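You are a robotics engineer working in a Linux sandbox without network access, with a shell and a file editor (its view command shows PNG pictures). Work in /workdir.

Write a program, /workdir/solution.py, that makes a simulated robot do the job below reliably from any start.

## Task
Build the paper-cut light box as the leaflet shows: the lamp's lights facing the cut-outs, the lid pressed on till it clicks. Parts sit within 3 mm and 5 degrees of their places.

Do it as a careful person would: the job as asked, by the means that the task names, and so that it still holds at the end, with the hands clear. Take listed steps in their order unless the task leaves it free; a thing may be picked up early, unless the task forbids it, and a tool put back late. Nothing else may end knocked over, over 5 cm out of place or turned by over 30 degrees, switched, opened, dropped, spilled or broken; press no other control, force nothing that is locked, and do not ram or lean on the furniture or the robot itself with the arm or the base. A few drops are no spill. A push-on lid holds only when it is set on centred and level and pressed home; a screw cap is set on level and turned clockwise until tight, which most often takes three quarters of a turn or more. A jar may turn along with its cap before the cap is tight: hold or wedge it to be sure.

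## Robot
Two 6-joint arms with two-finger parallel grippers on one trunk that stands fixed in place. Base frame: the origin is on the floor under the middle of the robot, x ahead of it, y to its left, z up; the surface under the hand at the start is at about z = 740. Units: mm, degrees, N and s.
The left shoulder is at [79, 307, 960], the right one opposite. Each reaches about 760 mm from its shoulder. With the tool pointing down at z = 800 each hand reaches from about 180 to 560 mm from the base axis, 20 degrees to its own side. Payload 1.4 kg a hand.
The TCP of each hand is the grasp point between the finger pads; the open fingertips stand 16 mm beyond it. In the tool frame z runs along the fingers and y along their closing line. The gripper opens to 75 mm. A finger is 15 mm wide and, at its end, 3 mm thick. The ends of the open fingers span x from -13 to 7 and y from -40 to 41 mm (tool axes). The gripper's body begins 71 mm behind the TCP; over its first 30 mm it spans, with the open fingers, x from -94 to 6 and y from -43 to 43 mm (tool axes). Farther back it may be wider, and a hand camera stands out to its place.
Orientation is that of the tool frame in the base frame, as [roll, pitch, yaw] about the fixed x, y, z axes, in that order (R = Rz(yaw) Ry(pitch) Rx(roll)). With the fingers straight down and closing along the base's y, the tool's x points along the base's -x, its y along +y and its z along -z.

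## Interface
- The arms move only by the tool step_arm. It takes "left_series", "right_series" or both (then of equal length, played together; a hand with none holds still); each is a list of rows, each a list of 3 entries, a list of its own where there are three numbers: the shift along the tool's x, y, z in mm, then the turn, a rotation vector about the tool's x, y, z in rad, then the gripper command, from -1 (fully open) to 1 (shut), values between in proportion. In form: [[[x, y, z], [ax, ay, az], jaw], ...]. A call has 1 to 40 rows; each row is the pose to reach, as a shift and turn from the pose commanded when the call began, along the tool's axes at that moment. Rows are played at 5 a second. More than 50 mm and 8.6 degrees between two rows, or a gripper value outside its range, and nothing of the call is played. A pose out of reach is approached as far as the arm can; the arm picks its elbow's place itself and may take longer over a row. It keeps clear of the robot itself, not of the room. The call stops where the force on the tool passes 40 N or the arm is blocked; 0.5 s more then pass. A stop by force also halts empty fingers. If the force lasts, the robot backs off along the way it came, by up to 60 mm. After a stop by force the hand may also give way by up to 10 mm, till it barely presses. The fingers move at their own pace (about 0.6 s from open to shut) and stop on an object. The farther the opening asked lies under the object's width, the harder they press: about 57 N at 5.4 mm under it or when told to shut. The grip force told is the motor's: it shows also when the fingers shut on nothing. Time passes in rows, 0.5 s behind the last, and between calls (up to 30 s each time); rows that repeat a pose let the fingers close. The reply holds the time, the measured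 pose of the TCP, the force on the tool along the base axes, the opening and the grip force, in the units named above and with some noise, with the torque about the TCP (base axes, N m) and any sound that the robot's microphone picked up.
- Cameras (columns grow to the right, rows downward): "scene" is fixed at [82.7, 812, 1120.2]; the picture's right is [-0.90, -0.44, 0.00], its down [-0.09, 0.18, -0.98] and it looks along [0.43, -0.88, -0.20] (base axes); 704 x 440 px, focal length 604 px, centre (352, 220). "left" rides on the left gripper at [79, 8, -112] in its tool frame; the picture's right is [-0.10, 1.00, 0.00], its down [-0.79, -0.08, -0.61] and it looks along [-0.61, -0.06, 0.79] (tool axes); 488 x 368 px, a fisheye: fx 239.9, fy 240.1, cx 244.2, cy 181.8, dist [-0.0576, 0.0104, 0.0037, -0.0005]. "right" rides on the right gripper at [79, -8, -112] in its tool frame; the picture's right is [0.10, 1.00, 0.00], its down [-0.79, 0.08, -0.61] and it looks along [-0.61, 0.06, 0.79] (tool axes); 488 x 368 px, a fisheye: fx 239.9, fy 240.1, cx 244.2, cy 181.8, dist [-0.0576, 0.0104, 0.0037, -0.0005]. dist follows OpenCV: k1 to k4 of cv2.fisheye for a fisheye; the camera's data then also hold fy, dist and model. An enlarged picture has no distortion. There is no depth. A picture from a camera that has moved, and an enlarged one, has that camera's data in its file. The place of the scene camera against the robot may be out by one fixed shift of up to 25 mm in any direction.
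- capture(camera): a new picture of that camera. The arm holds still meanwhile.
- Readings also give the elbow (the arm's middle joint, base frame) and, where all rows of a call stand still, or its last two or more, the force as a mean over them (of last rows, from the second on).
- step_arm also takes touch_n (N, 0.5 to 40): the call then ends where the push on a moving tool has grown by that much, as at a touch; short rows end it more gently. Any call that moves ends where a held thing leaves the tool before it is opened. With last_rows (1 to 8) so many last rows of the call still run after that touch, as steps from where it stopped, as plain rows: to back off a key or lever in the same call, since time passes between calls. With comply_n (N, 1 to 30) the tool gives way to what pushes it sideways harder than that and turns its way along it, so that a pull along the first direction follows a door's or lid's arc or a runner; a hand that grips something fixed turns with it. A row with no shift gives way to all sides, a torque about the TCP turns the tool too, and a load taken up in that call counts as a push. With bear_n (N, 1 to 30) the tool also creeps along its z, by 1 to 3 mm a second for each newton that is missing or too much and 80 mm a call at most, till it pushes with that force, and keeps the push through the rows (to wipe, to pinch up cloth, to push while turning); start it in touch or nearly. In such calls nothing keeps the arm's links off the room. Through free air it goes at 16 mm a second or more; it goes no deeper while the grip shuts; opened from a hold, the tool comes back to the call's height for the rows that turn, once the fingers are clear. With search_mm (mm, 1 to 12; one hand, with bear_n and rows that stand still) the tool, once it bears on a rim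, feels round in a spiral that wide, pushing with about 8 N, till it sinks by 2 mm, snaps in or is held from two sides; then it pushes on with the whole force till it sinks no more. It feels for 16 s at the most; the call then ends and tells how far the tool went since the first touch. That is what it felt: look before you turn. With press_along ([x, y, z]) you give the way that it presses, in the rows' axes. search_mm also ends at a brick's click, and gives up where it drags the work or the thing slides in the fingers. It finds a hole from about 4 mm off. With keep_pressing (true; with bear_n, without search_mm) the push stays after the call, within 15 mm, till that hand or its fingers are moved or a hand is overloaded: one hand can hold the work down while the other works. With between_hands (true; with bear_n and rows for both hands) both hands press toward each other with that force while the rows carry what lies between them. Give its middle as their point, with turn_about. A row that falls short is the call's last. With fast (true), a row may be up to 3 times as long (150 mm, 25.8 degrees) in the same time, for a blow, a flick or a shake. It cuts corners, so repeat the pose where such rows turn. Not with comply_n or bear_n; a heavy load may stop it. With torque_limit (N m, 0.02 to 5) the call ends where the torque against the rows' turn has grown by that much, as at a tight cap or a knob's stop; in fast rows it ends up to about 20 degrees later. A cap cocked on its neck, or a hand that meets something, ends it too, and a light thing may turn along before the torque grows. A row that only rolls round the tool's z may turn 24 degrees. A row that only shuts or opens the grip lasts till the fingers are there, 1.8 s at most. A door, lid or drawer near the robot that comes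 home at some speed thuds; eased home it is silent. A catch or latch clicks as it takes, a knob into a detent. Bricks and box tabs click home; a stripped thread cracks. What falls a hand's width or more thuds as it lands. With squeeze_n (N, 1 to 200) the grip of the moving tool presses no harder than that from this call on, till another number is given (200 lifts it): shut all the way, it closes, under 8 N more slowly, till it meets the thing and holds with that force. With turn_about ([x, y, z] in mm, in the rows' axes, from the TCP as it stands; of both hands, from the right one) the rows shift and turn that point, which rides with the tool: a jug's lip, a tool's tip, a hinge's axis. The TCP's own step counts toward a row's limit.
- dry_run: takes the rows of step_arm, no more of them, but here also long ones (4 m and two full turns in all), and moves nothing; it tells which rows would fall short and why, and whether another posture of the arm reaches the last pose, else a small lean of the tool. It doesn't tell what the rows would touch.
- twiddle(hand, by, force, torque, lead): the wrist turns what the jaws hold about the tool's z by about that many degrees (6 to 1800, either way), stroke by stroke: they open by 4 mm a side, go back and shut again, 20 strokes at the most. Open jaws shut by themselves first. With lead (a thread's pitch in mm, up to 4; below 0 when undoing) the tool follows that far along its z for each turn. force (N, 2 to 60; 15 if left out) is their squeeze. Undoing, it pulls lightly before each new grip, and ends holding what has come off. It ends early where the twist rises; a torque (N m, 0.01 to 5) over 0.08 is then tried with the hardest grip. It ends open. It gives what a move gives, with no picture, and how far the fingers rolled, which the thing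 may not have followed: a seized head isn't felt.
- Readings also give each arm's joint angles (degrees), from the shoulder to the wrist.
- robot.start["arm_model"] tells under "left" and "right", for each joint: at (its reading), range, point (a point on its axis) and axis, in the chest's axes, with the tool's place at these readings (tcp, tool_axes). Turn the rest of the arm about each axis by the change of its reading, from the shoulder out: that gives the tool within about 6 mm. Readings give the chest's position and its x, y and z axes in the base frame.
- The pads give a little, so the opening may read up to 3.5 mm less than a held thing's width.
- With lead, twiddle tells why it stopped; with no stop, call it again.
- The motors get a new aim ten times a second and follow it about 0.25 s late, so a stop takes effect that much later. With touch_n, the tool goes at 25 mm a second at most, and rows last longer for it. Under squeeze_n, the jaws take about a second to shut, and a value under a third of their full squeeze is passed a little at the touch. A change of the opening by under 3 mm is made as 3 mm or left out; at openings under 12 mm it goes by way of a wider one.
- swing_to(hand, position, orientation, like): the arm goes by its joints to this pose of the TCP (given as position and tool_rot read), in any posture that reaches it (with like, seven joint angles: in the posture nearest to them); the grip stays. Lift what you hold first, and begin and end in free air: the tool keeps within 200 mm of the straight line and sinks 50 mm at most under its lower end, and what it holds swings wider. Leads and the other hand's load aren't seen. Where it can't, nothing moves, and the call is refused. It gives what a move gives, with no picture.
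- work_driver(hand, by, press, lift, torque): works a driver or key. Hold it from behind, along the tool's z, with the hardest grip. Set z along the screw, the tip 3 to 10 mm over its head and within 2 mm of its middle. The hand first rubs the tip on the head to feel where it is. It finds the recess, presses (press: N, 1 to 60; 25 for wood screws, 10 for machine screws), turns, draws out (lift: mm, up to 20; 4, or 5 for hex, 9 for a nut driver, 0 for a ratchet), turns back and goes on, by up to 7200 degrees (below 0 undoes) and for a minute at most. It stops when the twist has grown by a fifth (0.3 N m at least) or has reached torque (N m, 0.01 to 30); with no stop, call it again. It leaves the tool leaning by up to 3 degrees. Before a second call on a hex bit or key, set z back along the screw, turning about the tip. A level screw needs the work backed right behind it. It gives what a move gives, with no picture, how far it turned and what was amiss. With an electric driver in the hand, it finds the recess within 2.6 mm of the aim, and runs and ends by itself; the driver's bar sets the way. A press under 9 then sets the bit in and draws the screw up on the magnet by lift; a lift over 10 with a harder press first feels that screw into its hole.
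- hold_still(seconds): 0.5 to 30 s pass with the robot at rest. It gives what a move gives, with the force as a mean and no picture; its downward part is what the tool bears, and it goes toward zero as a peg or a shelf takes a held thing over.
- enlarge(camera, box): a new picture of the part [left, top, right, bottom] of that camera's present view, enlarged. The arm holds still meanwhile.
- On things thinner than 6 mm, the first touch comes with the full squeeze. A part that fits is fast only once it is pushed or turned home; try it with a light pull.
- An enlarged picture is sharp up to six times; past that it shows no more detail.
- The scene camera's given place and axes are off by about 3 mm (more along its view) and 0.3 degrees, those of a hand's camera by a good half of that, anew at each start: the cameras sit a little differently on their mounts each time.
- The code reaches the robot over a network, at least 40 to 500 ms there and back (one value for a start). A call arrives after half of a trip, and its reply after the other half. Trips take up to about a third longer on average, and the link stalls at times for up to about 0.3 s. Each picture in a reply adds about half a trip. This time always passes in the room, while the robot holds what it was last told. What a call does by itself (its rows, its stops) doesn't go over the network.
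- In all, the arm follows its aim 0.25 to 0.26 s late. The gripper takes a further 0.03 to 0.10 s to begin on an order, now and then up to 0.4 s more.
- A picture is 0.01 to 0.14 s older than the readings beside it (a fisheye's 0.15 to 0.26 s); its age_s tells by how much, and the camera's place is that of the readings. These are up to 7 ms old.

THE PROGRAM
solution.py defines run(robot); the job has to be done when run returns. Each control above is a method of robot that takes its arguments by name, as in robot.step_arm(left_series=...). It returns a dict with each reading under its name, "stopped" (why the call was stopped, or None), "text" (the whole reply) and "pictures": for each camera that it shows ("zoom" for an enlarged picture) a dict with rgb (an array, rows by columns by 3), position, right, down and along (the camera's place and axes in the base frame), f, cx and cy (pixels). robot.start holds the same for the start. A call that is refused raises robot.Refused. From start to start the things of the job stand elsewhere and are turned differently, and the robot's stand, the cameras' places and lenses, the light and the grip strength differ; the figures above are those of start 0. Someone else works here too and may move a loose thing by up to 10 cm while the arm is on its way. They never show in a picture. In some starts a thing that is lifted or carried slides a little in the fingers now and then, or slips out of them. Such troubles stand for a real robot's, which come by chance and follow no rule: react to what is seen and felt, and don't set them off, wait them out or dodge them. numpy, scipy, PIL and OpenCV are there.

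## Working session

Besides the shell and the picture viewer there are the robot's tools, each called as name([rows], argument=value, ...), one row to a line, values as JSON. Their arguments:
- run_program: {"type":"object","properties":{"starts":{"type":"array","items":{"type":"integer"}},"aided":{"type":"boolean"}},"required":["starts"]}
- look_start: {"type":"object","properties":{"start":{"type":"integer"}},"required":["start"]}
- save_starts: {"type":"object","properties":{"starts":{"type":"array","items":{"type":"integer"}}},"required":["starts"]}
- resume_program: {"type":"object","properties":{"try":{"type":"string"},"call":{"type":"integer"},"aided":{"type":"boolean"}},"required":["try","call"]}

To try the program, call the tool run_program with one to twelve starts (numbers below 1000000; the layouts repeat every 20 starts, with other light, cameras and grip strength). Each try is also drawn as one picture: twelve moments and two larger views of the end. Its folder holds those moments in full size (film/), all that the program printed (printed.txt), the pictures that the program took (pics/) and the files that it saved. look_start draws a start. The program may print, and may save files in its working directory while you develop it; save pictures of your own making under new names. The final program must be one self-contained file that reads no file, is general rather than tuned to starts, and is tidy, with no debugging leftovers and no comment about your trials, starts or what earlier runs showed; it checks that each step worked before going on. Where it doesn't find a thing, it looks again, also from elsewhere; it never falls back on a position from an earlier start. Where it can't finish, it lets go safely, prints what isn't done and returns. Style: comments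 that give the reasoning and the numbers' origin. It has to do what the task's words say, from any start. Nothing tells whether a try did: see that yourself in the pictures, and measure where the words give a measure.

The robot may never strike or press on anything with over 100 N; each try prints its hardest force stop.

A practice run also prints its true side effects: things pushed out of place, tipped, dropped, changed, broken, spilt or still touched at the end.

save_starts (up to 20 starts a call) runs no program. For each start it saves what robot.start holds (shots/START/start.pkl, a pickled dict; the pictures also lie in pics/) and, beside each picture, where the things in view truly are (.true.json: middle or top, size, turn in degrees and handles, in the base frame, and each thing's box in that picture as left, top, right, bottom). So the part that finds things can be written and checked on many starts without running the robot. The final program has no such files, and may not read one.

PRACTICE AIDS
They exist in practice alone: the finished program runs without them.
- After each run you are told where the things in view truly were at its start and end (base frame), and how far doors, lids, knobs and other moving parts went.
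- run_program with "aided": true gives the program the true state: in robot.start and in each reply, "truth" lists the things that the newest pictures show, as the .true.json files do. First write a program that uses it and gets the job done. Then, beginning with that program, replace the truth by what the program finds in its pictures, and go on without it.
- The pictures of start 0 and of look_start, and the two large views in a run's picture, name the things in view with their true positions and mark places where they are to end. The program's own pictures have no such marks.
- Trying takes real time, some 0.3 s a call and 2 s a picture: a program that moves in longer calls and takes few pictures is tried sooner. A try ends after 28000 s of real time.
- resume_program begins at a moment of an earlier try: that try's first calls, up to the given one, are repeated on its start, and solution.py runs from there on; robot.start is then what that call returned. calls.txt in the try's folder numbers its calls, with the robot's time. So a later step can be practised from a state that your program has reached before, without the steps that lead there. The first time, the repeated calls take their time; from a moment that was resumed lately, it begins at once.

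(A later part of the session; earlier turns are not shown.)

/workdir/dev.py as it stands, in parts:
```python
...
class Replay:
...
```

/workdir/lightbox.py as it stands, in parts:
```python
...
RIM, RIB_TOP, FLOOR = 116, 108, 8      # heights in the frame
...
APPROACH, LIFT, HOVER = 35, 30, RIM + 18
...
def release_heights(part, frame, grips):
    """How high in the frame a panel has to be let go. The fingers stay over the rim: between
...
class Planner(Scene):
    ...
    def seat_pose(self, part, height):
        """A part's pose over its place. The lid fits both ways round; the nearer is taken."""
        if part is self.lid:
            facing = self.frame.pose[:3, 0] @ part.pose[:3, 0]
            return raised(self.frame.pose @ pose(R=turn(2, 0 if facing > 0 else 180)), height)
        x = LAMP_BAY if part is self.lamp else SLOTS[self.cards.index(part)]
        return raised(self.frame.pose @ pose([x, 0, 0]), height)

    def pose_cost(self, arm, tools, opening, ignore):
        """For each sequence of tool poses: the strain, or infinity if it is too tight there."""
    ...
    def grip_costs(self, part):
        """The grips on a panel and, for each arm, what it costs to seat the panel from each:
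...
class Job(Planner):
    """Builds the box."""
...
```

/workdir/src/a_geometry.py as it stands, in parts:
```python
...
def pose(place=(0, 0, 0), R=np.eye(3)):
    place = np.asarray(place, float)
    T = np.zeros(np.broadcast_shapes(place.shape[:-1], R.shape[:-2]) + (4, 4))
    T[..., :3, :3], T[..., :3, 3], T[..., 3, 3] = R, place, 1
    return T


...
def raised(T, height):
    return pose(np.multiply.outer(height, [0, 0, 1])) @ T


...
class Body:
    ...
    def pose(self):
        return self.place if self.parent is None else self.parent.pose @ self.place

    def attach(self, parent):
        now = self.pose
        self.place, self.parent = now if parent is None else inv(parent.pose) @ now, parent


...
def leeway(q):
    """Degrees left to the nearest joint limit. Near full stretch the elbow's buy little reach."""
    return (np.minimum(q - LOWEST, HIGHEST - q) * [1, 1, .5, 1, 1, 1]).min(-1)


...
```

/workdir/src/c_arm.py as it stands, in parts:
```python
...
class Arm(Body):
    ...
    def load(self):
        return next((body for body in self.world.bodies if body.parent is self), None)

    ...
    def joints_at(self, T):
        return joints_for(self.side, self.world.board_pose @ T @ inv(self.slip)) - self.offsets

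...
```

```bash
cd /workdir; grep -n "== lamp" -A75 runs/016_start0/printed.txt | cut -c1-260
```

```text
95:== lamp t=485 c242 right th 64.0 cam low tcp [ 0.  45.6 91. ] (12, np.True_)
96-    search lamp 0.43
97-   [45 c245] r brd 0.87 frm 0.74 [59.5 -1.1  0.5] anc [154] part 0.84/79 at [ 115.2 -226.3    0.     0.1    0.    -0.1] th 64.5 cam low tcp [  2.7  42.3 120.4] n [11.   5.1] w 51.0
98-    settle 2.8->0.4 in 1 
99-    search frame 0.00
100-   [46 c248] r brd 0.88 frm 0.00 [59.5 -1.1  0.5] anc [106] part 0.79/65 at [ 115.2 -226.1    0.     0.1    0.    -0.1] th 64.4 cam low tcp [  0.2  46.2 106.3] n [10.5  5.1] w 51.0
101-    settle 1.8->0.9 in 1 
102-    search frame 0.00
103-   [47 c251] r brd 0.83 frm 0.00 [59.5 -1.1  0.5] anc [135] part 0.86/83 at [ 115.3 -225.7    0.     0.1    0.2   -0.1] th 63.1 cam low tcp [-0.6 44.9 90.2] n [10.4  4.9] w 51.0
104-    settle 0.7->0.7 in 0 
105-  grip right 0 -> 14.6 c252
106-    search lamp 0.42
107-   [48 c263] lr brd 0.84 frm 0.82 [59.5 -0.6  0.3] anc [886, 54] part 0.62/351 seat [  5.6   1.  131.6   0.5  -1.6  -1.2] th 61.9 cam low tcp [-5.4 49.3 86.9] n [ 1.3 -1.5] w 14.3
108-    settle 10.6->1.6 in 8 [[0.0, -0.7, -0.2, -0.1, -0.5, -0.0], [0.4, 1.6, 0.4, 1.2, 1.0, 0.6]]
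109-   [49 c276] lr brd 0.82 frm 0.74 [58.8 -1.2  0.3] anc [759, 69] part 0.59/319 seat [ -2.4  -4.8 123.3  -0.4  -1.9   1.5] th 62.7 cam low tcp [-3.4 49.  86.2] n [ 0.7 -0.9] w 14.3
110-    settle 9.0->0.5 in 8 
111-    search lamp 0.47
112-   [50 c288] lr brd 0.80 frm 0.76 [59.3 -0.8  0.3] anc [803, 83] part 0.50/303 seat [  0.8   4.1 129.9  -0.6  -1.8   0. ] th 63.8 cam low tcp [-1.5 43.1 77.4] n [-1.1 -1.2] w 14.3
113-    settle 7.4->5.0 in 8 [[-0.0, 0.5, 0.3, -0.0, 0.5, -0.5], [0.5, 2.0, 0.7, 1.2, 1.3, 0.7]]
114-    search lamp 0.44
115-   [51 c300] lr brd 0.90 frm 0.75 [59.8 -0.7  0.3] anc [790, 89] part 0.55/309 seat [  3.2   7.4 128.2  -1.    0.8  -0.1] th 65.1 cam low tcp [-1.9 45.7 75.3] n [-0.4 -1.1] w 14.3
116-    settle 13.5->7.3 in 8 [[-0.2, 1.2, 0.5, 1.0, 1.7, -0.5], [0.5, 1.7, 0.7, 1.5, 1.6, 0.6]]
117-    search lamp 0.49
118-   [52 c312] lr brd 0.87 frm 0.74 [59.6 -1.3  0.2] anc [786, 89] part 0.67/313 seat [  0.3   5.9 131.6  -0.4   1.    2.1] th 65.5 cam low tcp [ 0.1 46.2 74.1] n [-0.2  0.3] w 14.3
119-    settle 10.1->10.1 in 8 [[-0.4, 1.6, 0.7, 1.0, 4.0, -0.4], [0.6, 1.9, 0.8, 1.5, 1.6, 0.7]]
120-   [53 c324] lr brd 0.75 frm 0.71 [59.1 -1.1  0.7] anc [793, 110] part 0.69/327 seat [  7.4  -2.6 129.8  -0.7   1.8  -0.4] th 67.4 cam low tcp [ 0.3 45.7 77. ] n [-0.4  0.2] w 14.3
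121-    settle 12.1->8.8 in 8 [[-0.1, 1.9, 1.3, 1.3, 3.5, -0.1], [0.7, 1.9, 1.0, 1.6, 1.6, 0.9]]
122-   [54 c336] lr brd 0.63 frm 0.72 [59.3 -0.7  1.1] anc [786, 94] part 0.66/314 seat [  7.   -2.4 129.9  -0.7   0.   -0.2] th 68.5 cam low tcp [ 0.  46.7 76.7] n [-0.2  0.2] w 14.3
123-  FAIL line_up
124-   [55 c342] lr brd 0.84 frm 0.75 [59.8 -0.8  0.8] anc [837, 96] part 0.65/311 seat [  7.5  -7.3 129.4  -0.5   0.9   0.1] th 68.3 cam low tcp [-0.1 46.8 77.2] n [-0.1  0.2] w 14.3
125-    settle 8.0->7.4 in 8 [[0.7, 2.8, 1.3, 2.6, 3.8, 0.4], [0.7, 1.9, 1.0, 1.6, 1.6, 0.8]]
126-   [56 c355] lr brd 0.89 frm 0.76 [60.2 -0.7  0.7] anc [835, 94] part 0.67/299 seat [  7.2  -3.  129.6  -1.2  -1.    0.3] th 70.1 cam low tcp [-0.1 47.1 76.9] n [-0.1  0.2] w 14.3
127-    settle 9.7->9.1 in 8 [[0.7, 3.0, 1.5, 3.4, 4.2, 0.6], [0.7, 1.8, 1.0, 1.6, 1.6, 0.8]]
128-   [57 c367] lr brd 0.92 frm 0.75 [60.6 -0.6  0.6] anc [845, 56] part 0.73/305 seat [  9.   -0.5 126.4  -0.1   1.4   0.9] th 70.8 cam low tcp [ 0.5 46.4 78.6] n [-0.7  0.1] w 14.3
129-    settle 13.6->8.0 in 8 [[0.6, 3.4, 1.5, 5.2, 3.6, 1.3], [0.6, 1.6, 1.1, 1.4, 1.5, 1.0]]
130-   [58 c379] lr brd 0.92 frm 0.77 [60.4 -0.5  0.6] anc [805, 70] part 0.77/301 seat [  6.9   0.9 126.    0.1   0.4   0.4] th 71.2 cam low tcp [ 0.4 46.  79. ] n [-0.7  0. ] w 14.3
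131-    settle 10.0->8.0 in 8 [[0.6, 3.4, 1.6, 6.2, 3.3, 1.5], [0.6, 1.5, 1.1, 1.6, 1.6, 1.1]]
132-   [59 c391] lr brd 0.92 frm 0.79 [60.5 -0.4  0.7] anc [813, 71] part 0.75/302 seat [  5.4   1.6 126.    0.1   1.2   0.5] th 71.4 cam low tcp [ 0.2 45.9 79.2] n [-0.7 -0. ] w 14.3
133-    settle 9.0->6.3 in 8 [[0.6, 3.0, 1.8, 6.2, 3.2, 1.2], [0.6, 1.6, 1.1, 1.5, 1.4, 0.8]]
134-   [60 c403] lr brd 0.88 frm 0.81 [60.5 -0.6  0.5] anc [789, 65] part 0.80/307 seat [ -4.9   0.3 117.4  -0.7   3.1   0.7] th 71.6 cam low tcp [ 0.2 46.  79.4] n [-0.8 -0.1] w 14.3
135-    settle 6.9->7.9 in 8 [[0.3, 2.6, 1.8, 5.1, 3.3, 0.9], [0.7, 1.7, 1.1, 1.6, 1.6, 0.8]]
136-   [61 c415] lr brd 0.80 frm 0.82 [60.4 -0.8  0.5] anc [790, 60] part 0.77/315 seat [ -7.7   0.2 118.1  -0.8   3.8   0.6] th 71.6 cam low tcp [ 0.3 46.  80.7] n [-0.8 -0.1] w 14.3
137-  FAIL line_up
138-    search frame 0.35
139-    mat frame False [59.6 -1.   0.   0.  -0.   0.9]
140-   [62 c422] lr brd 0.44 frm 0.50 [57.5 -6.2  2.1] anc [518, 63] part 0.74/322 seat [-22.2   0.2 116.8   0.6   8.4   0.2] th 71.3 cam low tcp [ 0.3 46.3 72.8] n [-0.8 -0.1] w 14.3
141-    settle 25.6->10.0 in 8 [[-0.3, 1.1, 1.2, 0.5, 1.9, -0.5], [0.7, 2.2, 1.0, 1.6, 1.6, 1.0]]
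142-    search frame 0.41
143-    mat frame False [58.5 -8.6 -0.   0.  -0.   1.1]
144-   [63 c435] lr brd 0.49 frm 0.48 [ 58.5 -10.1  -0. ] anc [536, 30] part 0.70/210 seat [ -6.2   1.4 104.1   0.8   1.3   0.8] th 73.4 cam low tcp [ 0.6 46.4 73. ] n [-0.7  0.2] w 14.3
145-    settle 9.0->8.5 in 8 [[-0.2, -0.0, 0.2, -0.0, 0.3, -0.2], [0.7, 2.3, 1.5, 1.6, 1.6, 1.1]]
146-    search frame 0.35
147-    mat frame False [ 57.9 -11.8  -0.    0.   -0.   -1. ]
148-   [64 c447] lr brd 0.49 frm 0.50 [ 59.7 -12.5  -1.8] anc [517, 29] part 0.61/284 seat [ -5.5   1.2 108.4   0.3  -1.6  -0.1] th 73.4 cam low tcp [ 0.6 46.2 77. ] n [-0.7  0.1] w 14.3
149-    settle 7.6->5.7 in 8 [[-0.2, 0.1, 0.2, -0.6, 0.4, -0.3], [0.7, 2.3, 1.5, 1.6, 1.4, 1.1]]
150-   [65 c459] lr brd 0.65 frm 0.58 [ 59.7 -13.6  -2.6] anc [590, 34] part 0.74/297 seat [  1.    0.8 126.5  -4.4  -7.    0.8] th 73.2 cam low tcp [ 0.5 46.4 78.1] n [-0.4  0.3] w 14.3
151-    settle 7.2->2.2 in 8 [[-0.1, -0.7, 0.2, -0.3, 0.3, -0.2], [0.7, 1.7, 1.5, 1.5, 1.4, 0.7]]
152-    search lamp 0.49
153-   [66 c471] lr brd 0.82 frm 0.82 [ 57.2 -15.   -3.3] anc [657, 50] part 0.77/303 seat [  1.7  -0.3 111.3   0.2  -2.5  -0.1] th 71.9 cam low tcp [ 0.6 51.5 88.9] n [-0.7  0.2] w 14.3
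154-    settle 5.0->1.8 in 8 [[-0.1, -0.7, 0.2, -0.3, 0.1, 0.1], [0.7, 1.6, 1.5, 1.5, 1.5, 0.7]]
155-   [67 c483] lr brd 0.84 frm 0.82 [ 56.4 -15.1  -3.6] anc [667, 54] part 0.76/335 seat [ -0.8   0.8 121.8   0.9  -2.5   0.2] th 71.2 cam low tcp [ 0.6 51.6 89.6] n [-0.6  0.2] w 14.3
156-    settle 2.8->3.3 in 8 [[-0.1, -0.7, 0.2, -0.3, -0.4, 0.2], [0.7, 1.6, 1.5, 1.5, 1.1, 0.7]]
157-   [68 c495] lr brd 0.87 frm 0.82 [ 56.1 -14.8  -3.7] anc [665, 62] part 0.71/335 seat [ -1.6  -0.7 118.8   0.7  -2.5   0.2] th 71.1 cam low tcp [ 0.6 51.3 89.6] n [-0.6  0.2] w 14.3
158-  FAIL line_up
159-   [69 c501] lr brd 0.81 frm 0.81 [ 55.8 -15.2  -3.5] anc [811, 49] part 0.75/300 seat [ -5.   -1.6 134.    0.6  -1.5   0.3] th 72.3 cam low tcp [-0.1 49.8 88.3] n [0.  0.3] w 14.3
160-    settle 2.1->0.5 in 2 
161-   [70 c508] lr brd 0.78 frm 0.80 [ 55.4 -15.2  -3.5] anc [733, 59] part 0.76/292 seat [ -0.2   0.9 119.8   0.1  -0.5  -0.1] th 72.3 cam low tcp [ 0.  49.7 89. ] n [-0.1  0.3] w 14.3
162-  dip [ -3.7  -0.4 113.6  -0.1   0.6  -0.2] c511
163-    settle 1.1->0.9 in 2 
164-   [71 c518] lr brd 0.77 frm 0.79 [ 55.4 -15.   -3.5] anc [713, 59] part 0.76/278 seat [  1.3   0.3 112.7   0.2  -1.    0.3] th 72.2 cam low tcp [ 0.  50.1 88.4] n [-0.1  0.3] w 14.3
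165-  dip [  0.2  -1.  101.3  -0.1   0.    0.2] c520
166-   [72 c523] lr brd 0.83 frm 0.72 [ 55.9 -16.1  -3.6] anc [401, 33] part 0.71/94 seat [ 0.7  0.1 73.5  0.3 -1.5 -0.3] th 71.7 cam low tcp [ 0.4 50.6 86.6] n [-0.7  0. ] w 14.3
167-  grip right 28.0 -> 28.3 c524
168-   [73 c529] lr brd 0.83 frm 0.75 [ 55.8 -15.5  -3.7] anc [1043, 350] part 0.84/170 seat [ 0.4  0.7  8.9  0.4 -0.2  0.1]
169-== lid t=1127 c529 right 10.0
170-   [74 c532] r brd 0.73 frm 0.84 [ 55.7 -15.5  -3.7] anc [630] part 0.68/149 at [-86.2 -44.2   0.    0.    0.  -37.3] th -5.6 cam top tcp [ 8.6  4.6 71.2] n [43.5  7.5] w 60.2
```

```bash
cd /workdir; cat mont.py; python -c "
import cv2,numpy as np
ims=[cv2.imread(f'runs/016_start0/fits/{n:03d}.jpg') for n in (48,49,50,53)]
print([i.shape for i in ims])
w=max(i.shape[1] for i in ims)
cv2.imwrite('/tmp/a.jpg',np.vstack([np.pad(i,((0,0),(0,w-i.shape[1]),(0,0))) for i in ims]))"
```

```text
import sys, cv2, numpy as np
def mont(files,out,cols=2,w=None,label=True):
    ims=[cv2.imread(f) if isinstance(f,str) else f for f in files]
    if w: ims=[cv2.resize(i,(w,int(i.shape[0]*w/i.shape[1])),interpolation=cv2.INTER_CUBIC if w>i.shape[1] else cv2.INTER_AREA) for i in ims]
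    H=max(i.shape[0] for i in ims); W=max(i.shape[1] for i in ims)
    rows=(len(ims)+cols-1)//cols
    g=np.zeros((rows*H,cols*W,3),np.uint8)
    for k,i in enumerate(ims):
        r,c=divmod(k,cols); g[r*H:r*H+i.shape[0],c*W:c*W+i.shape[1]]=i
        if label and isinstance(files[k],str): cv2.putText(g,files[k].split('/')[-1][:-4],(c*W+3,r*H+12),0,.45,(0,255,255),1)
    cv2.imwrite(out,g)
if __name__=='__main__':
    mont(sys.argv[4:],sys.argv[1],int(sys.argv[2]),int(sys.argv[3]))
[(488, 1952, 3), (488, 1952, 3), (488, 1952, 3), (488, 1952, 3)]
```

View /tmp/a.jpg

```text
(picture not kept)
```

```bash
cd /workdir; ls runs/016_start0 runs/016_start0/film runs/016_start3 runs/016_start46; head -c 2500 shots/0/pics/000_scene.true.json 2>/dev/null || ls shots/0 shots/0/*
```

```text
runs/016_start0:
calls.txt
film
film.png
fits
log.pkl
pics
printed.txt
solution.py

runs/016_start0/film:
00_0s.png
01_65s.png
02_94s.png
03_145s.png
04_183s.png
05_271s.png
06_342s.png
07_489s.png
08_606s.png
09_830s.png
10_980s.png
11_1107s.png

runs/016_start3:
calls.txt
film
film.png
fits
log.pkl
pics
printed.txt
solution.py

runs/016_start46:
calls.txt
film
film.png
fits
log.pkl
pics
printed.txt
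solution.py
{"time_s": 0.0, "things": [{"name": "snowman cut-out", "centre": [490.0, -300.0, 798.0], "size": [139.0, 2.0, 100.0], "yaw": -90.0, "tilt": 0, "foot_top_z": [748.0, 848.0], "box": [403, 227, 429, 291]}, {"name": "fir tree cut-out", "centre": [380.0, 150.0, 798.0], "size": [139.0, 2.0, 100.0], "yaw": -90.0, "tilt": 0, "foot_top_z": [748.0, 848.0], "box": [352, 295, 398, 409]}, {"name": "village cut-out", "centre": [380.0, -300.0, 798.0], "size": [139.0, 2.0, 100.0], "yaw": -90.0, "tilt": 0, "foot_top_z": [748.0, 848.0], "box": [459, 231, 481, 297]}, {"name": "mountain cut-out", "centre": [570.0, 150.0, 798.0], "size": [139.0, 2.0, 100.0], "yaw": -90.0, "tilt": 0, "foot_top_z": [748.0, 848.0], "box": [218, 278, 280, 378]}, {"name": "night sky cut-out", "centre": [475.0, 150.0, 798.0], "size": [139.0, 2.0, 100.0], "yaw": -90.0, "tilt": 0, "foot_top_z": [748.0, 848.0], "box": [281, 286, 336, 393]}, {"name": "battery lamp panel", "centre": [585.0, -300.0, 797.0], "size": [138.0, 15.0, 98.0], "yaw": -90.0, "tilt": 0, "foot_top_z": [748.0, 846.0], "box": [370, 223, 389, 240]}, {"name": "light box lid", "centre": [384.0, -117.0, 767.0], "size": [156.0, 96.0, 38.0], "yaw": 53.0, "tilt": 0, "foot_top_z": [748.0, 786.0], "box": [387, 295, 494, 334]}, {"name": "light box board", "centre": [470.0, -75.0, 753.0], "size": [700.0, 300.0, 26.0], "yaw": -90.0, "tilt": 0, "foot_top_z": [740.0, 766.0], "box": [163, 260, 514, 440]}, {"name": "light box frame", "centre": [530.0, -75.0, 806.0], "size": [156.0, 96.0, 116.0], "yaw": -90.0, "tilt": 0, "foot_top_z": [748.0, 864.0], "box": [300, 236, 393, 333]}]}
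```

View /workdir/runs/016_start3/film.png

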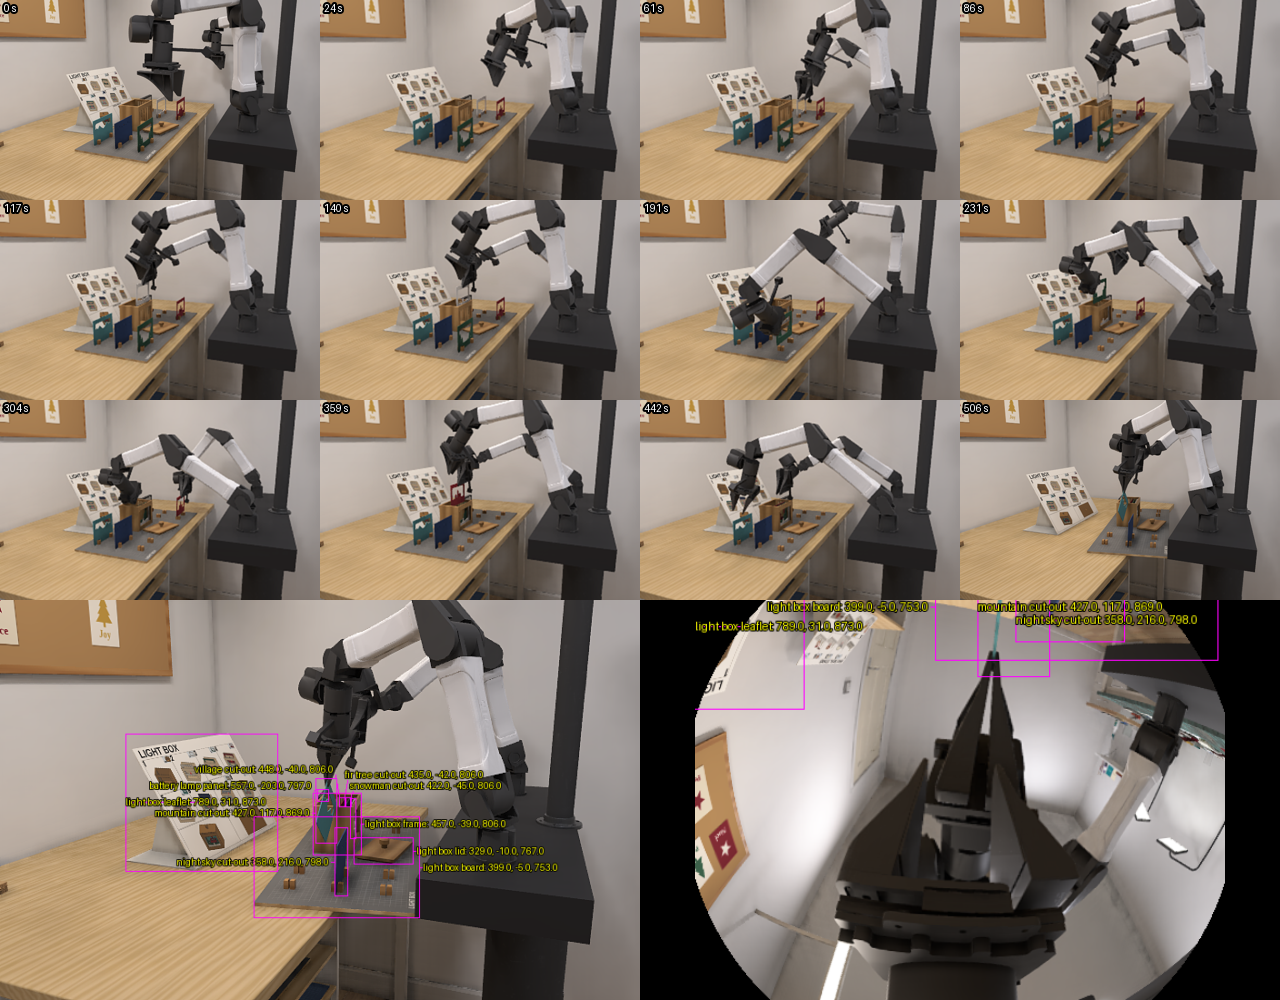

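View /workdir/start0/pics/000_scene.png

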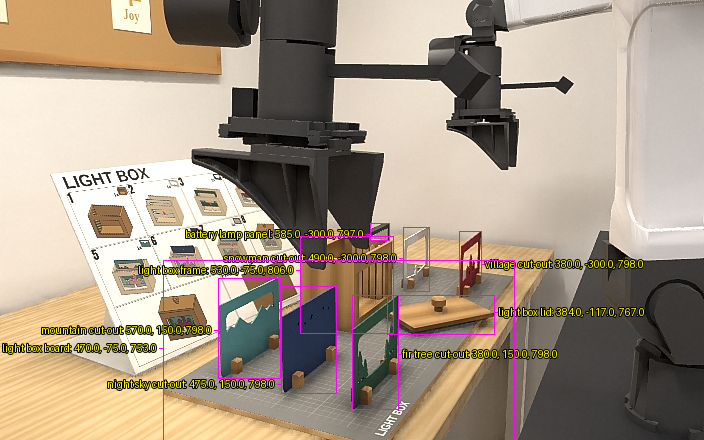

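```bash
cd /workdir; ls start0 start0/pics shots/3 shots/3/pics; for f in shots/3/pics/*true.json; do python -c "
import json,sys
d=json.load(open('$f'))
print('$f',list(d))
for t in d['things']: print('  ',{k:v for k,v in t.items() if k!='box'})"; done; cat runs/016_start3/printed.txt | cut -c1-220 | head -80
```

```text
shots/3:
pics
start.pkl

shots/3/pics:
000_left.json
000_left.png
000_left.true.json
000_right.json
000_right.png
000_right.true.json
000_scene.json
000_scene.png
000_scene.true.json

start0:
pics

start0/pics:
000_left.json
000_left.png
000_right.json
000_right.png
000_scene.json
000_scene.png
shots/3/pics/000_left.true.json ['time_s', 'things']
   {'name': 'snowman cut-out', 'centre': [540.0, -150.0, 798.0], 'size': [139.0, 2.0, 100.0], 'yaw': -90.0, 'tilt': 0, 'foot_top_z': [748.0, 848.0]}
   {'name': 'fir tree cut-out', 'centre': [430.0, 300.0, 798.0], 'size': [139.0, 2.0, 100.0], 'yaw': -90.0, 'tilt': 0, 'foot_top_z': [748.0, 848.0]}
   {'name': 'village cut-out', 'centre': [430.0, -150.0, 798.0], 'size': [139.0, 2.0, 100.0], 'yaw': -90.0, 'tilt': 0, 'foot_top_z': [748.0, 848.0]}
   {'name': 'mountain cut-out', 'centre': [620.0, 300.0, 798.0], 'size': [139.0, 2.0, 100.0], 'yaw': -90.0, 'tilt': 0, 'foot_top_z': [748.0, 848.0]}
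   {'name': 'night sky cut-out', 'centre': [525.0, 300.0, 798.0], 'size': [139.0, 2.0, 100.0], 'yaw': -90.0, 'tilt': 0, 'foot_top_z': [748.0, 848.0]}
   {'name': 'battery lamp panel', 'centre': [635.0, -150.0, 797.0], 'size': [138.0, 15.0, 98.0], 'yaw': -90.0, 'tilt': 0, 'foot_top_z': [748.0, 846.0]}
   {'name': 'light box lid', 'centre': [450.0, 84.0, 767.0], 'size': [156.0, 96.0, 38.0], 'yaw': 75.0, 'tilt': 0, 'foot_top_z': [748.0, 786.0]}
shots/3/pics/000_right.true.json ['time_s', 'things']
   {'name': 'snowman cut-out', 'centre': [540.0, -150.0, 798.0], 'size': [139.0, 2.0, 100.0], 'yaw': -90.0, 'tilt': 0, 'foot_top_z': [748.0, 848.0]}
   {'name': 'fir tree cut-out', 'centre': [430.0, 300.0, 798.0], 'size': [139.0, 2.0, 100.0], 'yaw': -90.0, 'tilt': 0, 'foot_top_z': [748.0, 848.0]}
   {'name': 'village cut-out', 'centre': [430.0, -150.0, 798.0], 'size': [139.0, 2.0, 100.0], 'yaw': -90.0, 'tilt': 0, 'foot_top_z': [748.0, 848.0]}
   {'name': 'mountain cut-out', 'centre': [620.0, 300.0, 798.0], 'size': [139.0, 2.0, 100.0], 'yaw': -90.0, 'tilt': 0, 'foot_top_z': [748.0, 848.0]}
   {'name': 'night sky cut-out', 'centre': [525.0, 300.0, 798.0], 'size': [139.0, 2.0, 100.0], 'yaw': -90.0, 'tilt': 0, 'foot_top_z': [748.0, 848.0]}
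   {'name': 'battery lamp panel', 'centre': [635.0, -150.0, 797.0], 'size': [138.0, 15.0, 98.0], 'yaw': -90.0, 'tilt': 0, 'foot_top_z': [748.0, 846.0]}
   {'name': 'light box lid', 'centre': [450.0, 84.0, 767.0], 'size': [156.0, 96.0, 38.0], 'yaw': 75.0, 'tilt': 0, 'foot_top_z': [748.0, 786.0]}
shots/3/pics/000_scene.true.json ['time_s', 'things']
   {'name': 'snowman cut-out', 'centre': [540.0, -150.0, 798.0], 'size': [139.0, 2.0, 100.0], 'yaw': -90.0, 'tilt': 0, 'foot_top_z': [748.0, 848.0]}
   {'name': 'fir tree cut-out', 'centre': [430.0, 300.0, 798.0], 'size': [139.0, 2.0, 100.0], 'yaw': -90.0, 'tilt': 0, 'foot_top_z': [748.0, 848.0]}
   {'name': 'village cut-out', 'centre': [430.0, -150.0, 798.0], 'size': [139.0, 2.0, 100.0], 'yaw': -90.0, 'tilt': 0, 'foot_top_z': [748.0, 848.0]}
   {'name': 'mountain cut-out', 'centre': [620.0, 300.0, 798.0], 'size': [139.0, 2.0, 100.0], 'yaw': -90.0, 'tilt': 0, 'foot_top_z': [748.0, 848.0]}
   {'name': 'night sky cut-out', 'centre': [525.0, 300.0, 798.0], 'size': [139.0, 2.0, 100.0], 'yaw': -90.0, 'tilt': 0, 'foot_top_z': [748.0, 848.0]}
   {'name': 'battery lamp panel', 'centre': [635.0, -150.0, 797.0], 'size': [138.0, 15.0, 98.0], 'yaw': -90.0, 'tilt': 0, 'foot_top_z': [748.0, 846.0]}
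   {'name': 'light box lid', 'centre': [450.0, 84.0, 767.0], 'size': [156.0, 96.0, 38.0], 'yaw': 75.0, 'tilt': 0, 'foot_top_z': [748.0, 786.0]}
   [1 c8] lr brd 0.83 frm 0.65 [61.  -0.4  0. ] anc [595, 504]
    mat lid True [-69.5   9.3   0.    0.   -0.  -14.6]
board [527.13  73.84 747.    -0.01  -0.05   0.35] [('snowman', array([  20., -225.])), ('fir tree', array([-90., 225.])), ('village', array([ -90., -225.])), ('mountain', array([100., 225.])), ('night sky', array([  5., 
== snowman t=47 c8 right th 72.0 cam low tcp [ 0.  -5.2 95.9] (0, np.True_)
    search frame 0.33
    mat frame True [59.7  5.3 -0.   0.  -0.   0.8]
   [2 c11] r brd 0.81 frm 0.93 [59.7  5.3  0.8] anc [296] part 0.68/50 at [  20.3 -225.4    0.    -0.     0.5   -0.2] th 71.4 cam low tcp [  1.4  -3.7 131.9] n [ 1.6 -0. ] w 38.0
    settle 2.2->0.7 in 2 
   [3 c15] r brd 0.74 frm 0.96 [59.7  5.4  0.8] anc [303] part 0.68/73 at [  20.5 -224.8    0.    -0.     0.1   -0.1] th 73.6 cam low tcp [  0.   -4.8 110.7] n [-0.1 -0.1] w 38.0
    settle 0.7->0.7 in 0 
   [4 c17] r brd 0.67 frm 0.96 [59.7  5.4  0.8] anc [313] part 0.68/82 at [  20.7 -224.4    0.    -0.     0.    -0.1] th 72.6 cam low tcp [-0.3 -6.8 97.1] n [-0.8  0.1] w 38.0
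    settle 1.1->0.4 in 1 
  grip right 0 -> 1.0 c19
    search frame 0.42
    mat frame True [59.8  2.8 -0.   0.  -0.   0.6]
   [5 c28] lr brd 0.77 frm 0.82 [60.1 -0.7  0.3] anc [896, 310] part 0.67/411 seat [ -4.6   3.5 131.8  -0.5   0.6   1.2] th 72.0 cam low tcp [ 0.  -4.  95.3] n [0.2 0.8] w 1.0
    settle 4.5->3.2 in 8 [[-0.1, -0.3, -0.0, -0.1, -0.2, -0.2], [0.4, 1.7, 0.9, 0.8, 1.0, 0.9]]
   [6 c41] lr brd 0.79 frm 0.80 [60.2 -0.8  0.1] anc [838, 353] part 0.62/397 seat [ -0.2   3.  120.4   1.3  -1.2   0.9] th 71.7 cam low tcp [-0.  -3.5 95.6] n [0.3 0.8] w 1.0
    settle 4.6->1.1 in 8 [[-0.1, -0.2, -0.0, -0.1, -0.1, -0.2], [0.4, 1.6, 0.9, 0.8, 0.9, 0.8]]
   [7 c53] lr brd 0.80 frm 0.80 [60.2 -0.8  0.2] anc [839, 362] part 0.63/396 seat [  1.4   1.9 120.    1.1  -1.1   0.3] th 71.6 cam low tcp [-0.1 -3.  95.9] n [0.2 0.8] w 1.0
    settle 1.7->0.7 in 1 
   [8 c58] lr brd 0.78 frm 0.80 [60.2 -0.8  0.1] anc [841, 371] part 0.64/398 seat [  2.4   1.3 120.1   0.8  -1.2   0. ] th 71.7 cam low tcp [-0.1 -3.5 95.7] n [0.3 0.8] w 1.0
  dip [ -0.3   0.2 102.6   0.1   0.2   0.1] c61
   [9 c64] lr brd 0.81 frm 0.74 [60.5 -1.9 -0. ] anc [397, 232] part 0.62/146 seat [ 0.2 -0.1 75.1 -0.6  0.1  0.2] th 72.7 cam low tcp [-0.3 -6.  97.4] n [0.6 0.8] w 1.0
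   [10 c67] lr brd 0.78 frm 0.79 [60.8 -2.   0.1] anc [373, 96] part 0.69/80 seat [ 1.   1.  38.6  0.9 -0.2  0.1] th 72.1 cam low tcp [-1.1 -5.5 98.5] n [0.8 0.7] w 1.0
  grip right 15.0 -> 15.0 c68
   [11 c73] lr brd 0.69 frm 0.82 [60.  -1.1  0.1] anc [913, 233] part 0.92/60 seat [-0.1 -0.   7.   0.1 -0.  -0. ]
== fir tree t=173 c73 left th -52.0 cam top tcp [ 0.  12.6 95.9] (0, np.True_)
   [12 c76] l brd 0.87 frm 0.79 [60.  -1.1  0.1] anc [594] part 0.81/110 at [-90.1 225.2  -0.   -0.   -0.3   0.1] th -51.8 cam top tcp [ -5.6  11.2 128.2] n [-0.7  0.1] w 38.0
    settle 1.2->0.3 in 1 
   [13 c79] l brd 0.85 frm 0.77 [60.  -1.1  0.1] anc [580] part 0.83/117 at [-90.2 225.3  -0.   -0.   -0.3   0.1] th -51.7 cam top tcp [  0.1  13.2 110.8] n [-0.2  0.5] w 38.0
    settle 0.4->0.4 in 0 
   [14 c81] l brd 0.85 frm 0.79 [60.  -1.1  0.1] anc [586] part 0.84/120 at [-90.2 225.5  -0.   -0.   -0.4   0. ] th -52.1 cam top tcp [ 0.1 13.1 96.2] n [ 0.2 -0.1] w 38.0
    settle 0.3->0.3 in 0 
  grip left 0 -> 1.1 c82
    search fir tree 0.31
   [15 c94] lr brd 0.78 frm 0.78 [60.4 -0.1  0.2] anc [691, 694] part 0.64/322 seat [ -0.9  -2.2 133.7   0.8  -0.3  -0. ] th -52.5 cam top tcp [-2.2 14.4 94.6] n [ 0.8 -0.9] w 1.1
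    settle 3.3->1.5 in 8 [[0.0, 0.0, -0.2, -0.1, -0.2, 0.0], [0.5, 1.5, 0.9, 0.6, 1.1, 0.8]]
   [16 c107] lr brd 0.83 frm 0.79 [60.4 -0.1  0.2] anc [772, 682] part 0.65/336 seat [  3.    1.6 121.4   0.2  -2.9   0. ] th -52.7 cam top tcp [-2.2 14.5 94.8] n [ 0.7 -1. ] w 1.1
    settle 1.9->0.7 in 2 
   [17 c113] lr brd 0.80 frm 0.78 [60.5  0.1  0.2] anc [761, 672] part 0.66/337 seat [  3.4  -1.4 121.4   0.1  -2.9  -0.1] th -52.6 cam top tcp [-2.2 14.2 94.5] n [ 0.8 -1. ] w 1.1
    settle 1.4->1.0 in 3 
   [18 c120] lr brd 0.75 frm 0.79 [60.5  0.1  0.2] anc [772, 680] part 0.66/338 seat [  3.6  -0.2 120.4   0.5  -2.6   0.2] th -52.6 cam top tcp [-2.2 14.1 94.6] n [ 0.8 -1. ] w 1.1
  dip [ -0.6   0.1 100.8   0.8  -0.4   0.2] c121
   [19 c124] lr brd 0.83 frm 0.77 [60.3  0.2  0.2] anc [526, 303] part 0.58/131 seat [-0.4  0.1 76.3  0.1 -0.2  0.5] th -52.8 cam top tcp [-2.  14.8 94.1] n [ 0.7 -1.4] w 1.1
   [20 c127] lr brd 0.84 frm 0.77 [60.7  0.1 -0.2] anc [546, 328] part 0.56/127 seat [-0.5 -0.3 62.  -0.1  0.2  0.6] th -53.3 cam top tcp [-2.1 14.8 94. ] n [ 0.6 -1.5] w 1.1
  grip left 15.0 -> 15.1 c128
   [21 c133] lr brd 0.78 frm 0.79 [60.9 -0.6 -0.3] anc [958, 895] part 0.80/324 seat [ 0.3 -0.   8.5 -0.2 -0.  -0.1]
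== village t=285 c133 right th 76.0 cam low tcp [  0.  -15.5  94.9] (0, np.True_)
   [22 c136] r brd 0.63 frm 0.70 [61.  -0.5 -0.4] anc [263] part 0.83/57 at [ -90.1 -225.1    0.    -0.     0.3    0.2] th 76.1 cam low tcp [ -0.9 -16.8 129.4] n [0.7 0.1] w 38.0
    settle 1.2->0.7 in 1 
   [23 c139] r brd 0.70 frm 0.68 [61.  -0.5 -0.4] anc [295] part 0.80/79 at [ -90.1 -225.1    0.    -0.     0.3    0.3] th 76.4 cam low tcp [  1.  -16.4 109.6] n [0.3 0.4] w 38.0
    settle 1.2->0.5 in 1 
   [24 c142] r brd 0.67 frm 0.72 [61.  -0.5 -0.4] anc [313] part 0.80/92 at [ -90.1 -224.8    0.    -0.     0.2    0.5] th 76.1 cam low tcp [  0.  -16.6  94.1] n [-0.7  0. ] w 38.0
    settle 0.6->0.6 in 0 
  grip right 0 -> 1.1 c143
   [25 c154] lr brd 0.78 frm 0.80 [59.9 -1.2 -0.3] anc [794, 319] part 0.68/381 seat [ -0.2  -5.6 133.   -0.3   0.2   0.4] th 75.7 cam low tcp [ -0.3 -12.   93. ] n [0.1 0.9] w 1.1
    settle 1.1->1.0 in 2 
   [26 c161] lr brd 0.83 frm 0.80 [60.2 -1.3 -0.4] anc [743, 378] part 0.70/390 seat [  2.2   0.3 118.6   0.6  -0.4   0.1] th 75.6 cam low tcp [ -0.2 -12.7  93.4] n [0.  0.9] w 1.1
    settle 1.3->1.0 in 1 
   [27 c166] lr brd 0.80 frm 0.80 [60.2 -1.4 -0.4] anc [746, 362] part 0.70/387 seat [  2.5   0.8 121.4   0.8  -0.7   0.2] th 75.5 cam low tcp [ -0.3 -11.5  93.5] n [0.  0.9] w 1.1
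  FAIL dip
  dip [  0.9   0.4 106.    0.4   0.4   0.2] c169
   [28 c175] lr brd 0.76 frm 0.82 [59.7 -0.9 -0.3] anc [680, 303] part 0.70/353 seat [ -0.5   0.2 133.6  -0.2   0.2   0. ] th 76.1 cam low tcp [ -0.2 -12.4  93. ] n [-0.   0.9] w 1.1
    settle 1.4->0.7 in 3 
   [29 c183] lr brd 0.81 frm 0.80 [59.9 -0.6 -0.3] anc [659, 348] part 0.71/372 seat [  1.9   1.9 121.8   0.7  -0.8  -0.1] th 76.0 cam low tcp [ -0.3 -13.4  92.9] n [0.2 0.9] w 1.1
  FAIL dip
  dip [ -0.9   0.8 105.    0.1   0.7  -0.1] c186
   [30 c192] lr brd 0.78 frm 0.82 [60.3 -1.6 -0.3] anc [982, 295] part 0.67/336 seat [ -1.5   0.1 134.4   0.5   0.5   0. ] th 75.5 cam low tcp [ -0.3 -11.4  93.2] n [0. 1.] w 1.1
    settle 1.7->0.7 in 1 
   [31 c198] lr brd 0.77 frm 0.81 [60.3 -1.6 -0.3] anc [956, 368] part 0.69/343 seat [  2.7   1.9 121.9   0.6  -1.7   0.1] th 75.4 cam low tcp [ -0.3 -11.3  93.5] n [0.1 1. ] w 1.1
  dip [ -0.4   1.  103.6  -0.   -0.1   0.1] c201
   [32 c204] lr brd 0.76 frm 0.77 [60.1 -1.8 -0.4] anc [526, 154] part 0.62/122 seat [ 0.8  1.  77.6 -0.1 -0.4  0.5] th 76.0 cam low tcp [ -0.2 -12.6  94.4] n [-0.  1.] w 1.1
   [33 c207] lr brd 0.77 frm 0.84 [59.6 -1.8 -0.8] anc [540, 50] part 0.55/61 seat [ 0.8 -0.4 41.5 -0.9  0.1  0.2] th 77.0 cam low tcp [ -0.7 -13.   94.6] n [0.4 0.8] w 1.1
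  grip right 15.0 -> 15.1 c208
   [34 c213] lr brd 0.74 frm 0.71 [60.2 -1.2 -0.8] anc [1152, 95] part 0.79/107 seat [ 0.3  0.   8.2 -0.2  0.  -0. ]
== mountain t=433 c213 left th 0.0 cam low tcp [  0.  60. 102.] (18, np.False_)
    search frame 0.26
   [35 c216] l brd 0.88 frm 0.26 [60.2 -1.2 -0.8] anc [285] part 0.77/92 at [100.2 224.9   0.    0.    0.3  -0. ] th 0.0 cam low tcp [  5.8  56.1 144.3] n [-0.4 18.7] w 38.2
    settle 1.5->0.9 in 2 
```

```bash
cd /workdir; cat > t25.py <<'E'
from dev import *
def desc(G): return f'{np.degrees(np.arctan2(G[1,2],-G[2,2])):4.0f}{"T" if G[2,0]>0 else "L"}'
for bx in map(int,sys.argv[1].split(',')):
  for by in map(int,sys.argv[2].split(',')):
    j=Job(Replay('runs/008_start0/log.pkl')); j.bodies=[j.board,j.frame,j.lamp,*j.cards,j.lid]; j.lid.place=pose([-100,0,0])
    j.board_pose=pose([bx,by,748]); s=f'{bx} {by:4d} '
    for p in j.cards+[j.lamp]:
        grips,direct,best,_=j.grip_costs(p); ch=[]
        for arm in j.arms:
            able=np.flatnonzero(np.isfinite(direct[arm]))
            if not len(able): continue
            tools=p.pose@grips[able]
            cost=direct[arm][able]+j.pose_cost(arm,[tools,raised(tools,APPROACH)],45,(p,))
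            ch.append((cost.min(),arm,grips[able[cost.argmin()]]))
        c,arm,G=min(ch,key=lambda c:c[0])
        s+=f'| {c:5.1f} {arm.name[0]} {desc(G)} {release_heights(p,j.frame,G[None])[0]-8:3.0f} {leeway(arm.joints_at(p.pose@G)):3.0f} {leeway(arm.joints_at(j.seat_pose(p,HOVER)@G)):3.0f}'
        p.place=j.seat_pose(p,FLOOR); p.attach(j.frame)
    print(s,flush=True)
E
timeout 560 python t25.py 320,370,400,420,440,470 -75,25,75,125
```

```text
320  -75 |   5.5 r   40T  24  28  14|   6.6 r   36L  28  38  33|   6.7 r   28L  28  14  26|   6.0 l  -68L  26  20  34|   6.0 l  -68L  26  19  36|   5.4 r   40T  26  24  13
320   25 |   6.2 r   60L  30  18  31|   6.6 r   36L  28  20  29|   6.6 l  -36L  28  30  32|   6.4 l  -52L  30  14  38|   6.5 l  -48L  30  13  34|   6.3 r   68L  28  15  33
320   75 |   6.0 r   68L  26  20  30|   6.7 l  -28L  28  14  27|   6.6 l  -36L  28  38  32|   5.3 l  -40T  24  24  14|   5.3 l  -40T  24  30  14|   6.3 r   68L  28  20  37
320  125 |   6.0 r   68L  26  18  34|   5.8 l  -40T  24  24  27|   6.6 l  -36L  28  31  27|   5.1 l  -36T  24  22  19|   5.1 l  -36T  24  28  19|   6.3 r   68L  28  22  33
370  -75 |   5.3 r   40T  24  27  14|   6.3 r   56L  30  30  36|   5.2 r   40T  24  24  13|   6.0 l  -68L  26  20  34|   6.0 l  -68L  26  20  32|   5.5 r   36T  26  20  14
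370   25 |   6.1 r   68L  26  13  34|   6.3 r   56L  30  32  34|   6.2 r   60L  30  15  35|   6.4 l  -56L  30  14  32|   6.5 l  -40T  24  33  10|   6.3 r   68L  28  16  31
370   75 |   6.0 r   68L  26  20  36|   5.2 l  -40T  24  24  12|   6.0 r   68L  26  14  36|   5.1 l  -40T  24  20  13|   5.1 l  -40T  24  29  14|   6.3 r   68L  28  20  30
370  125 |   6.0 r   68L  26  22  36|   5.1 l  -36T  24  27  19|   6.3 l  -56L  30  25  33|   5.5 l  -28T  28  21  18|   5.1 l  -36T  24  25  20|   6.3 r   68L  28  21  26
400  -75 |   5.1 r   40T  24  26  13|   6.2 l  -68L  26  16  32|   5.1 r   40T  24  27  14|   6.0 l  -68L  26  20  30|   6.0 l  -68L  26  20  28|   5.9 r   32T  30  18  13
400   25 |   6.0 r   68L  26  14  33|   6.3 r   56L  30  29  30|   6.2 r   60L  30  16  30|   6.4 l  -56L  30  15  27|   6.1 l  -40T  24  30  12|   6.3 r   68L  28  14  27
400   75 |   6.0 r   68L  26  20  36|   5.1 l  -40T  24  27  14|   6.0 r   68L  26  17  32|   5.4 l  -36T  24  18  12|   5.1 l  -40T  24  27  15|   6.3 r   68L  28  20  25
400  125 |   6.0 r   68L  26  22  32|   5.1 l  -36T  24  29  20|   6.0 r   68L  26  14  28|   6.0 l  -20T  28  19  13|   5.1 l  -36T  24  23  19|   6.3 r   68L  28  21  20
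420  -75 |   5.1 r   40T  24  24  14|   6.2 l  -68L  26  18  29|   5.1 r   40T  24  29  15|   6.0 l  -68L  26  20  26|   6.0 l  -68L  26  20  24|   7.2 r   28T  30  16  11
420   25 |   6.0 r   68L  26  15  32|   6.3 r   56L  30  27  27|   6.2 r   60L  30  17  27|   6.5 l  -52L  30  19  21|   5.9 l  -40T  24  29  12|   6.3 r   68L  28  18  23
420   75 |   6.0 r   68L  26  20  33|   5.1 l  -40T  24  29  14|   6.0 r   68L  26  20  29|   6.0 l  -28T  28  18  12|   5.1 l  -40T  24  25  16|   6.3 r   68L  28  20  20
420  125 |   6.0 r   68L  26  22  29|   5.1 l  -36T  24  28  21|   6.0 r   68L  26  17  24|   6.8 l  -24T  28  18  12|   5.1 l  -36T  24  21  16|   6.3 r   68L  28  21  15
440  -75 |   5.1 r   40T  24  21  15|   6.2 l  -68L  26  21  26|   5.1 r   40T  24  31  15|   6.0 l  -68L  26  20  22|   6.0 l  -68L  26  20  19|  11.4 r   36T  28  11   8
440   25 |   6.0 r   68L  26  16  31|   6.3 r   56L  30  25  23|   6.2 r   60L  30  18  23|   6.8 l  -60L  30  18  20|   5.8 l  -40T  24  28  11|   6.6 r   68L  28  15  17
440   75 |   6.0 r   68L  26  20  30|   5.1 l  -40T  24  31  15|   6.0 r   68L  26  20  25|   7.9 l  -28T  28  15  10|   5.1 l  -36T  24  27  14|   6.3 r   68L  28  18  15
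440  125 |   6.0 r   68L  26  21  25|   5.1 l  -36T  24  27  19|   6.0 r   68L  26  20  20|   9.5 l  -28T  28  13  12|   5.3 l  -36T  28  19  13|   6.3 r   72L  30  17  14
470  -75 |   5.1 r   36T  24  20  13|   6.2 l  -68L  26  21  20|   5.1 r   36T  24  33  14|   6.2 l  -72L  28  15  17|   6.1 l  -72L  28  16  14|   inf l  -88L  32  -5  18
470   25 |   6.0 r   68L  26  17  27|   6.0 l  -40T  24  33  11|   6.1 r   68L  26  13  21|  14.0 l  -56L  30   9   7|   6.2 l  -48T  30  20  12|   inf l  -88L  32  -5   8
470   75 |   6.0 r   68L  26  20  24|   5.1 l  -36T  24  33  14|   6.0 r   68L  26  20  18|   inf l  -84L  24 -57   6|   6.9 l  -40T  28  20   8|  10.5 r   72L  34  10   8
470  125 |   6.0 r   68L  26  21  19|   5.1 l  -40T  24  21  15|   6.1 r   72L  28  19  16|   inf l  -84L  24 -60   4|  10.7 l  -40T  30  16   6|   8.4 r   76L  30  12  10
```

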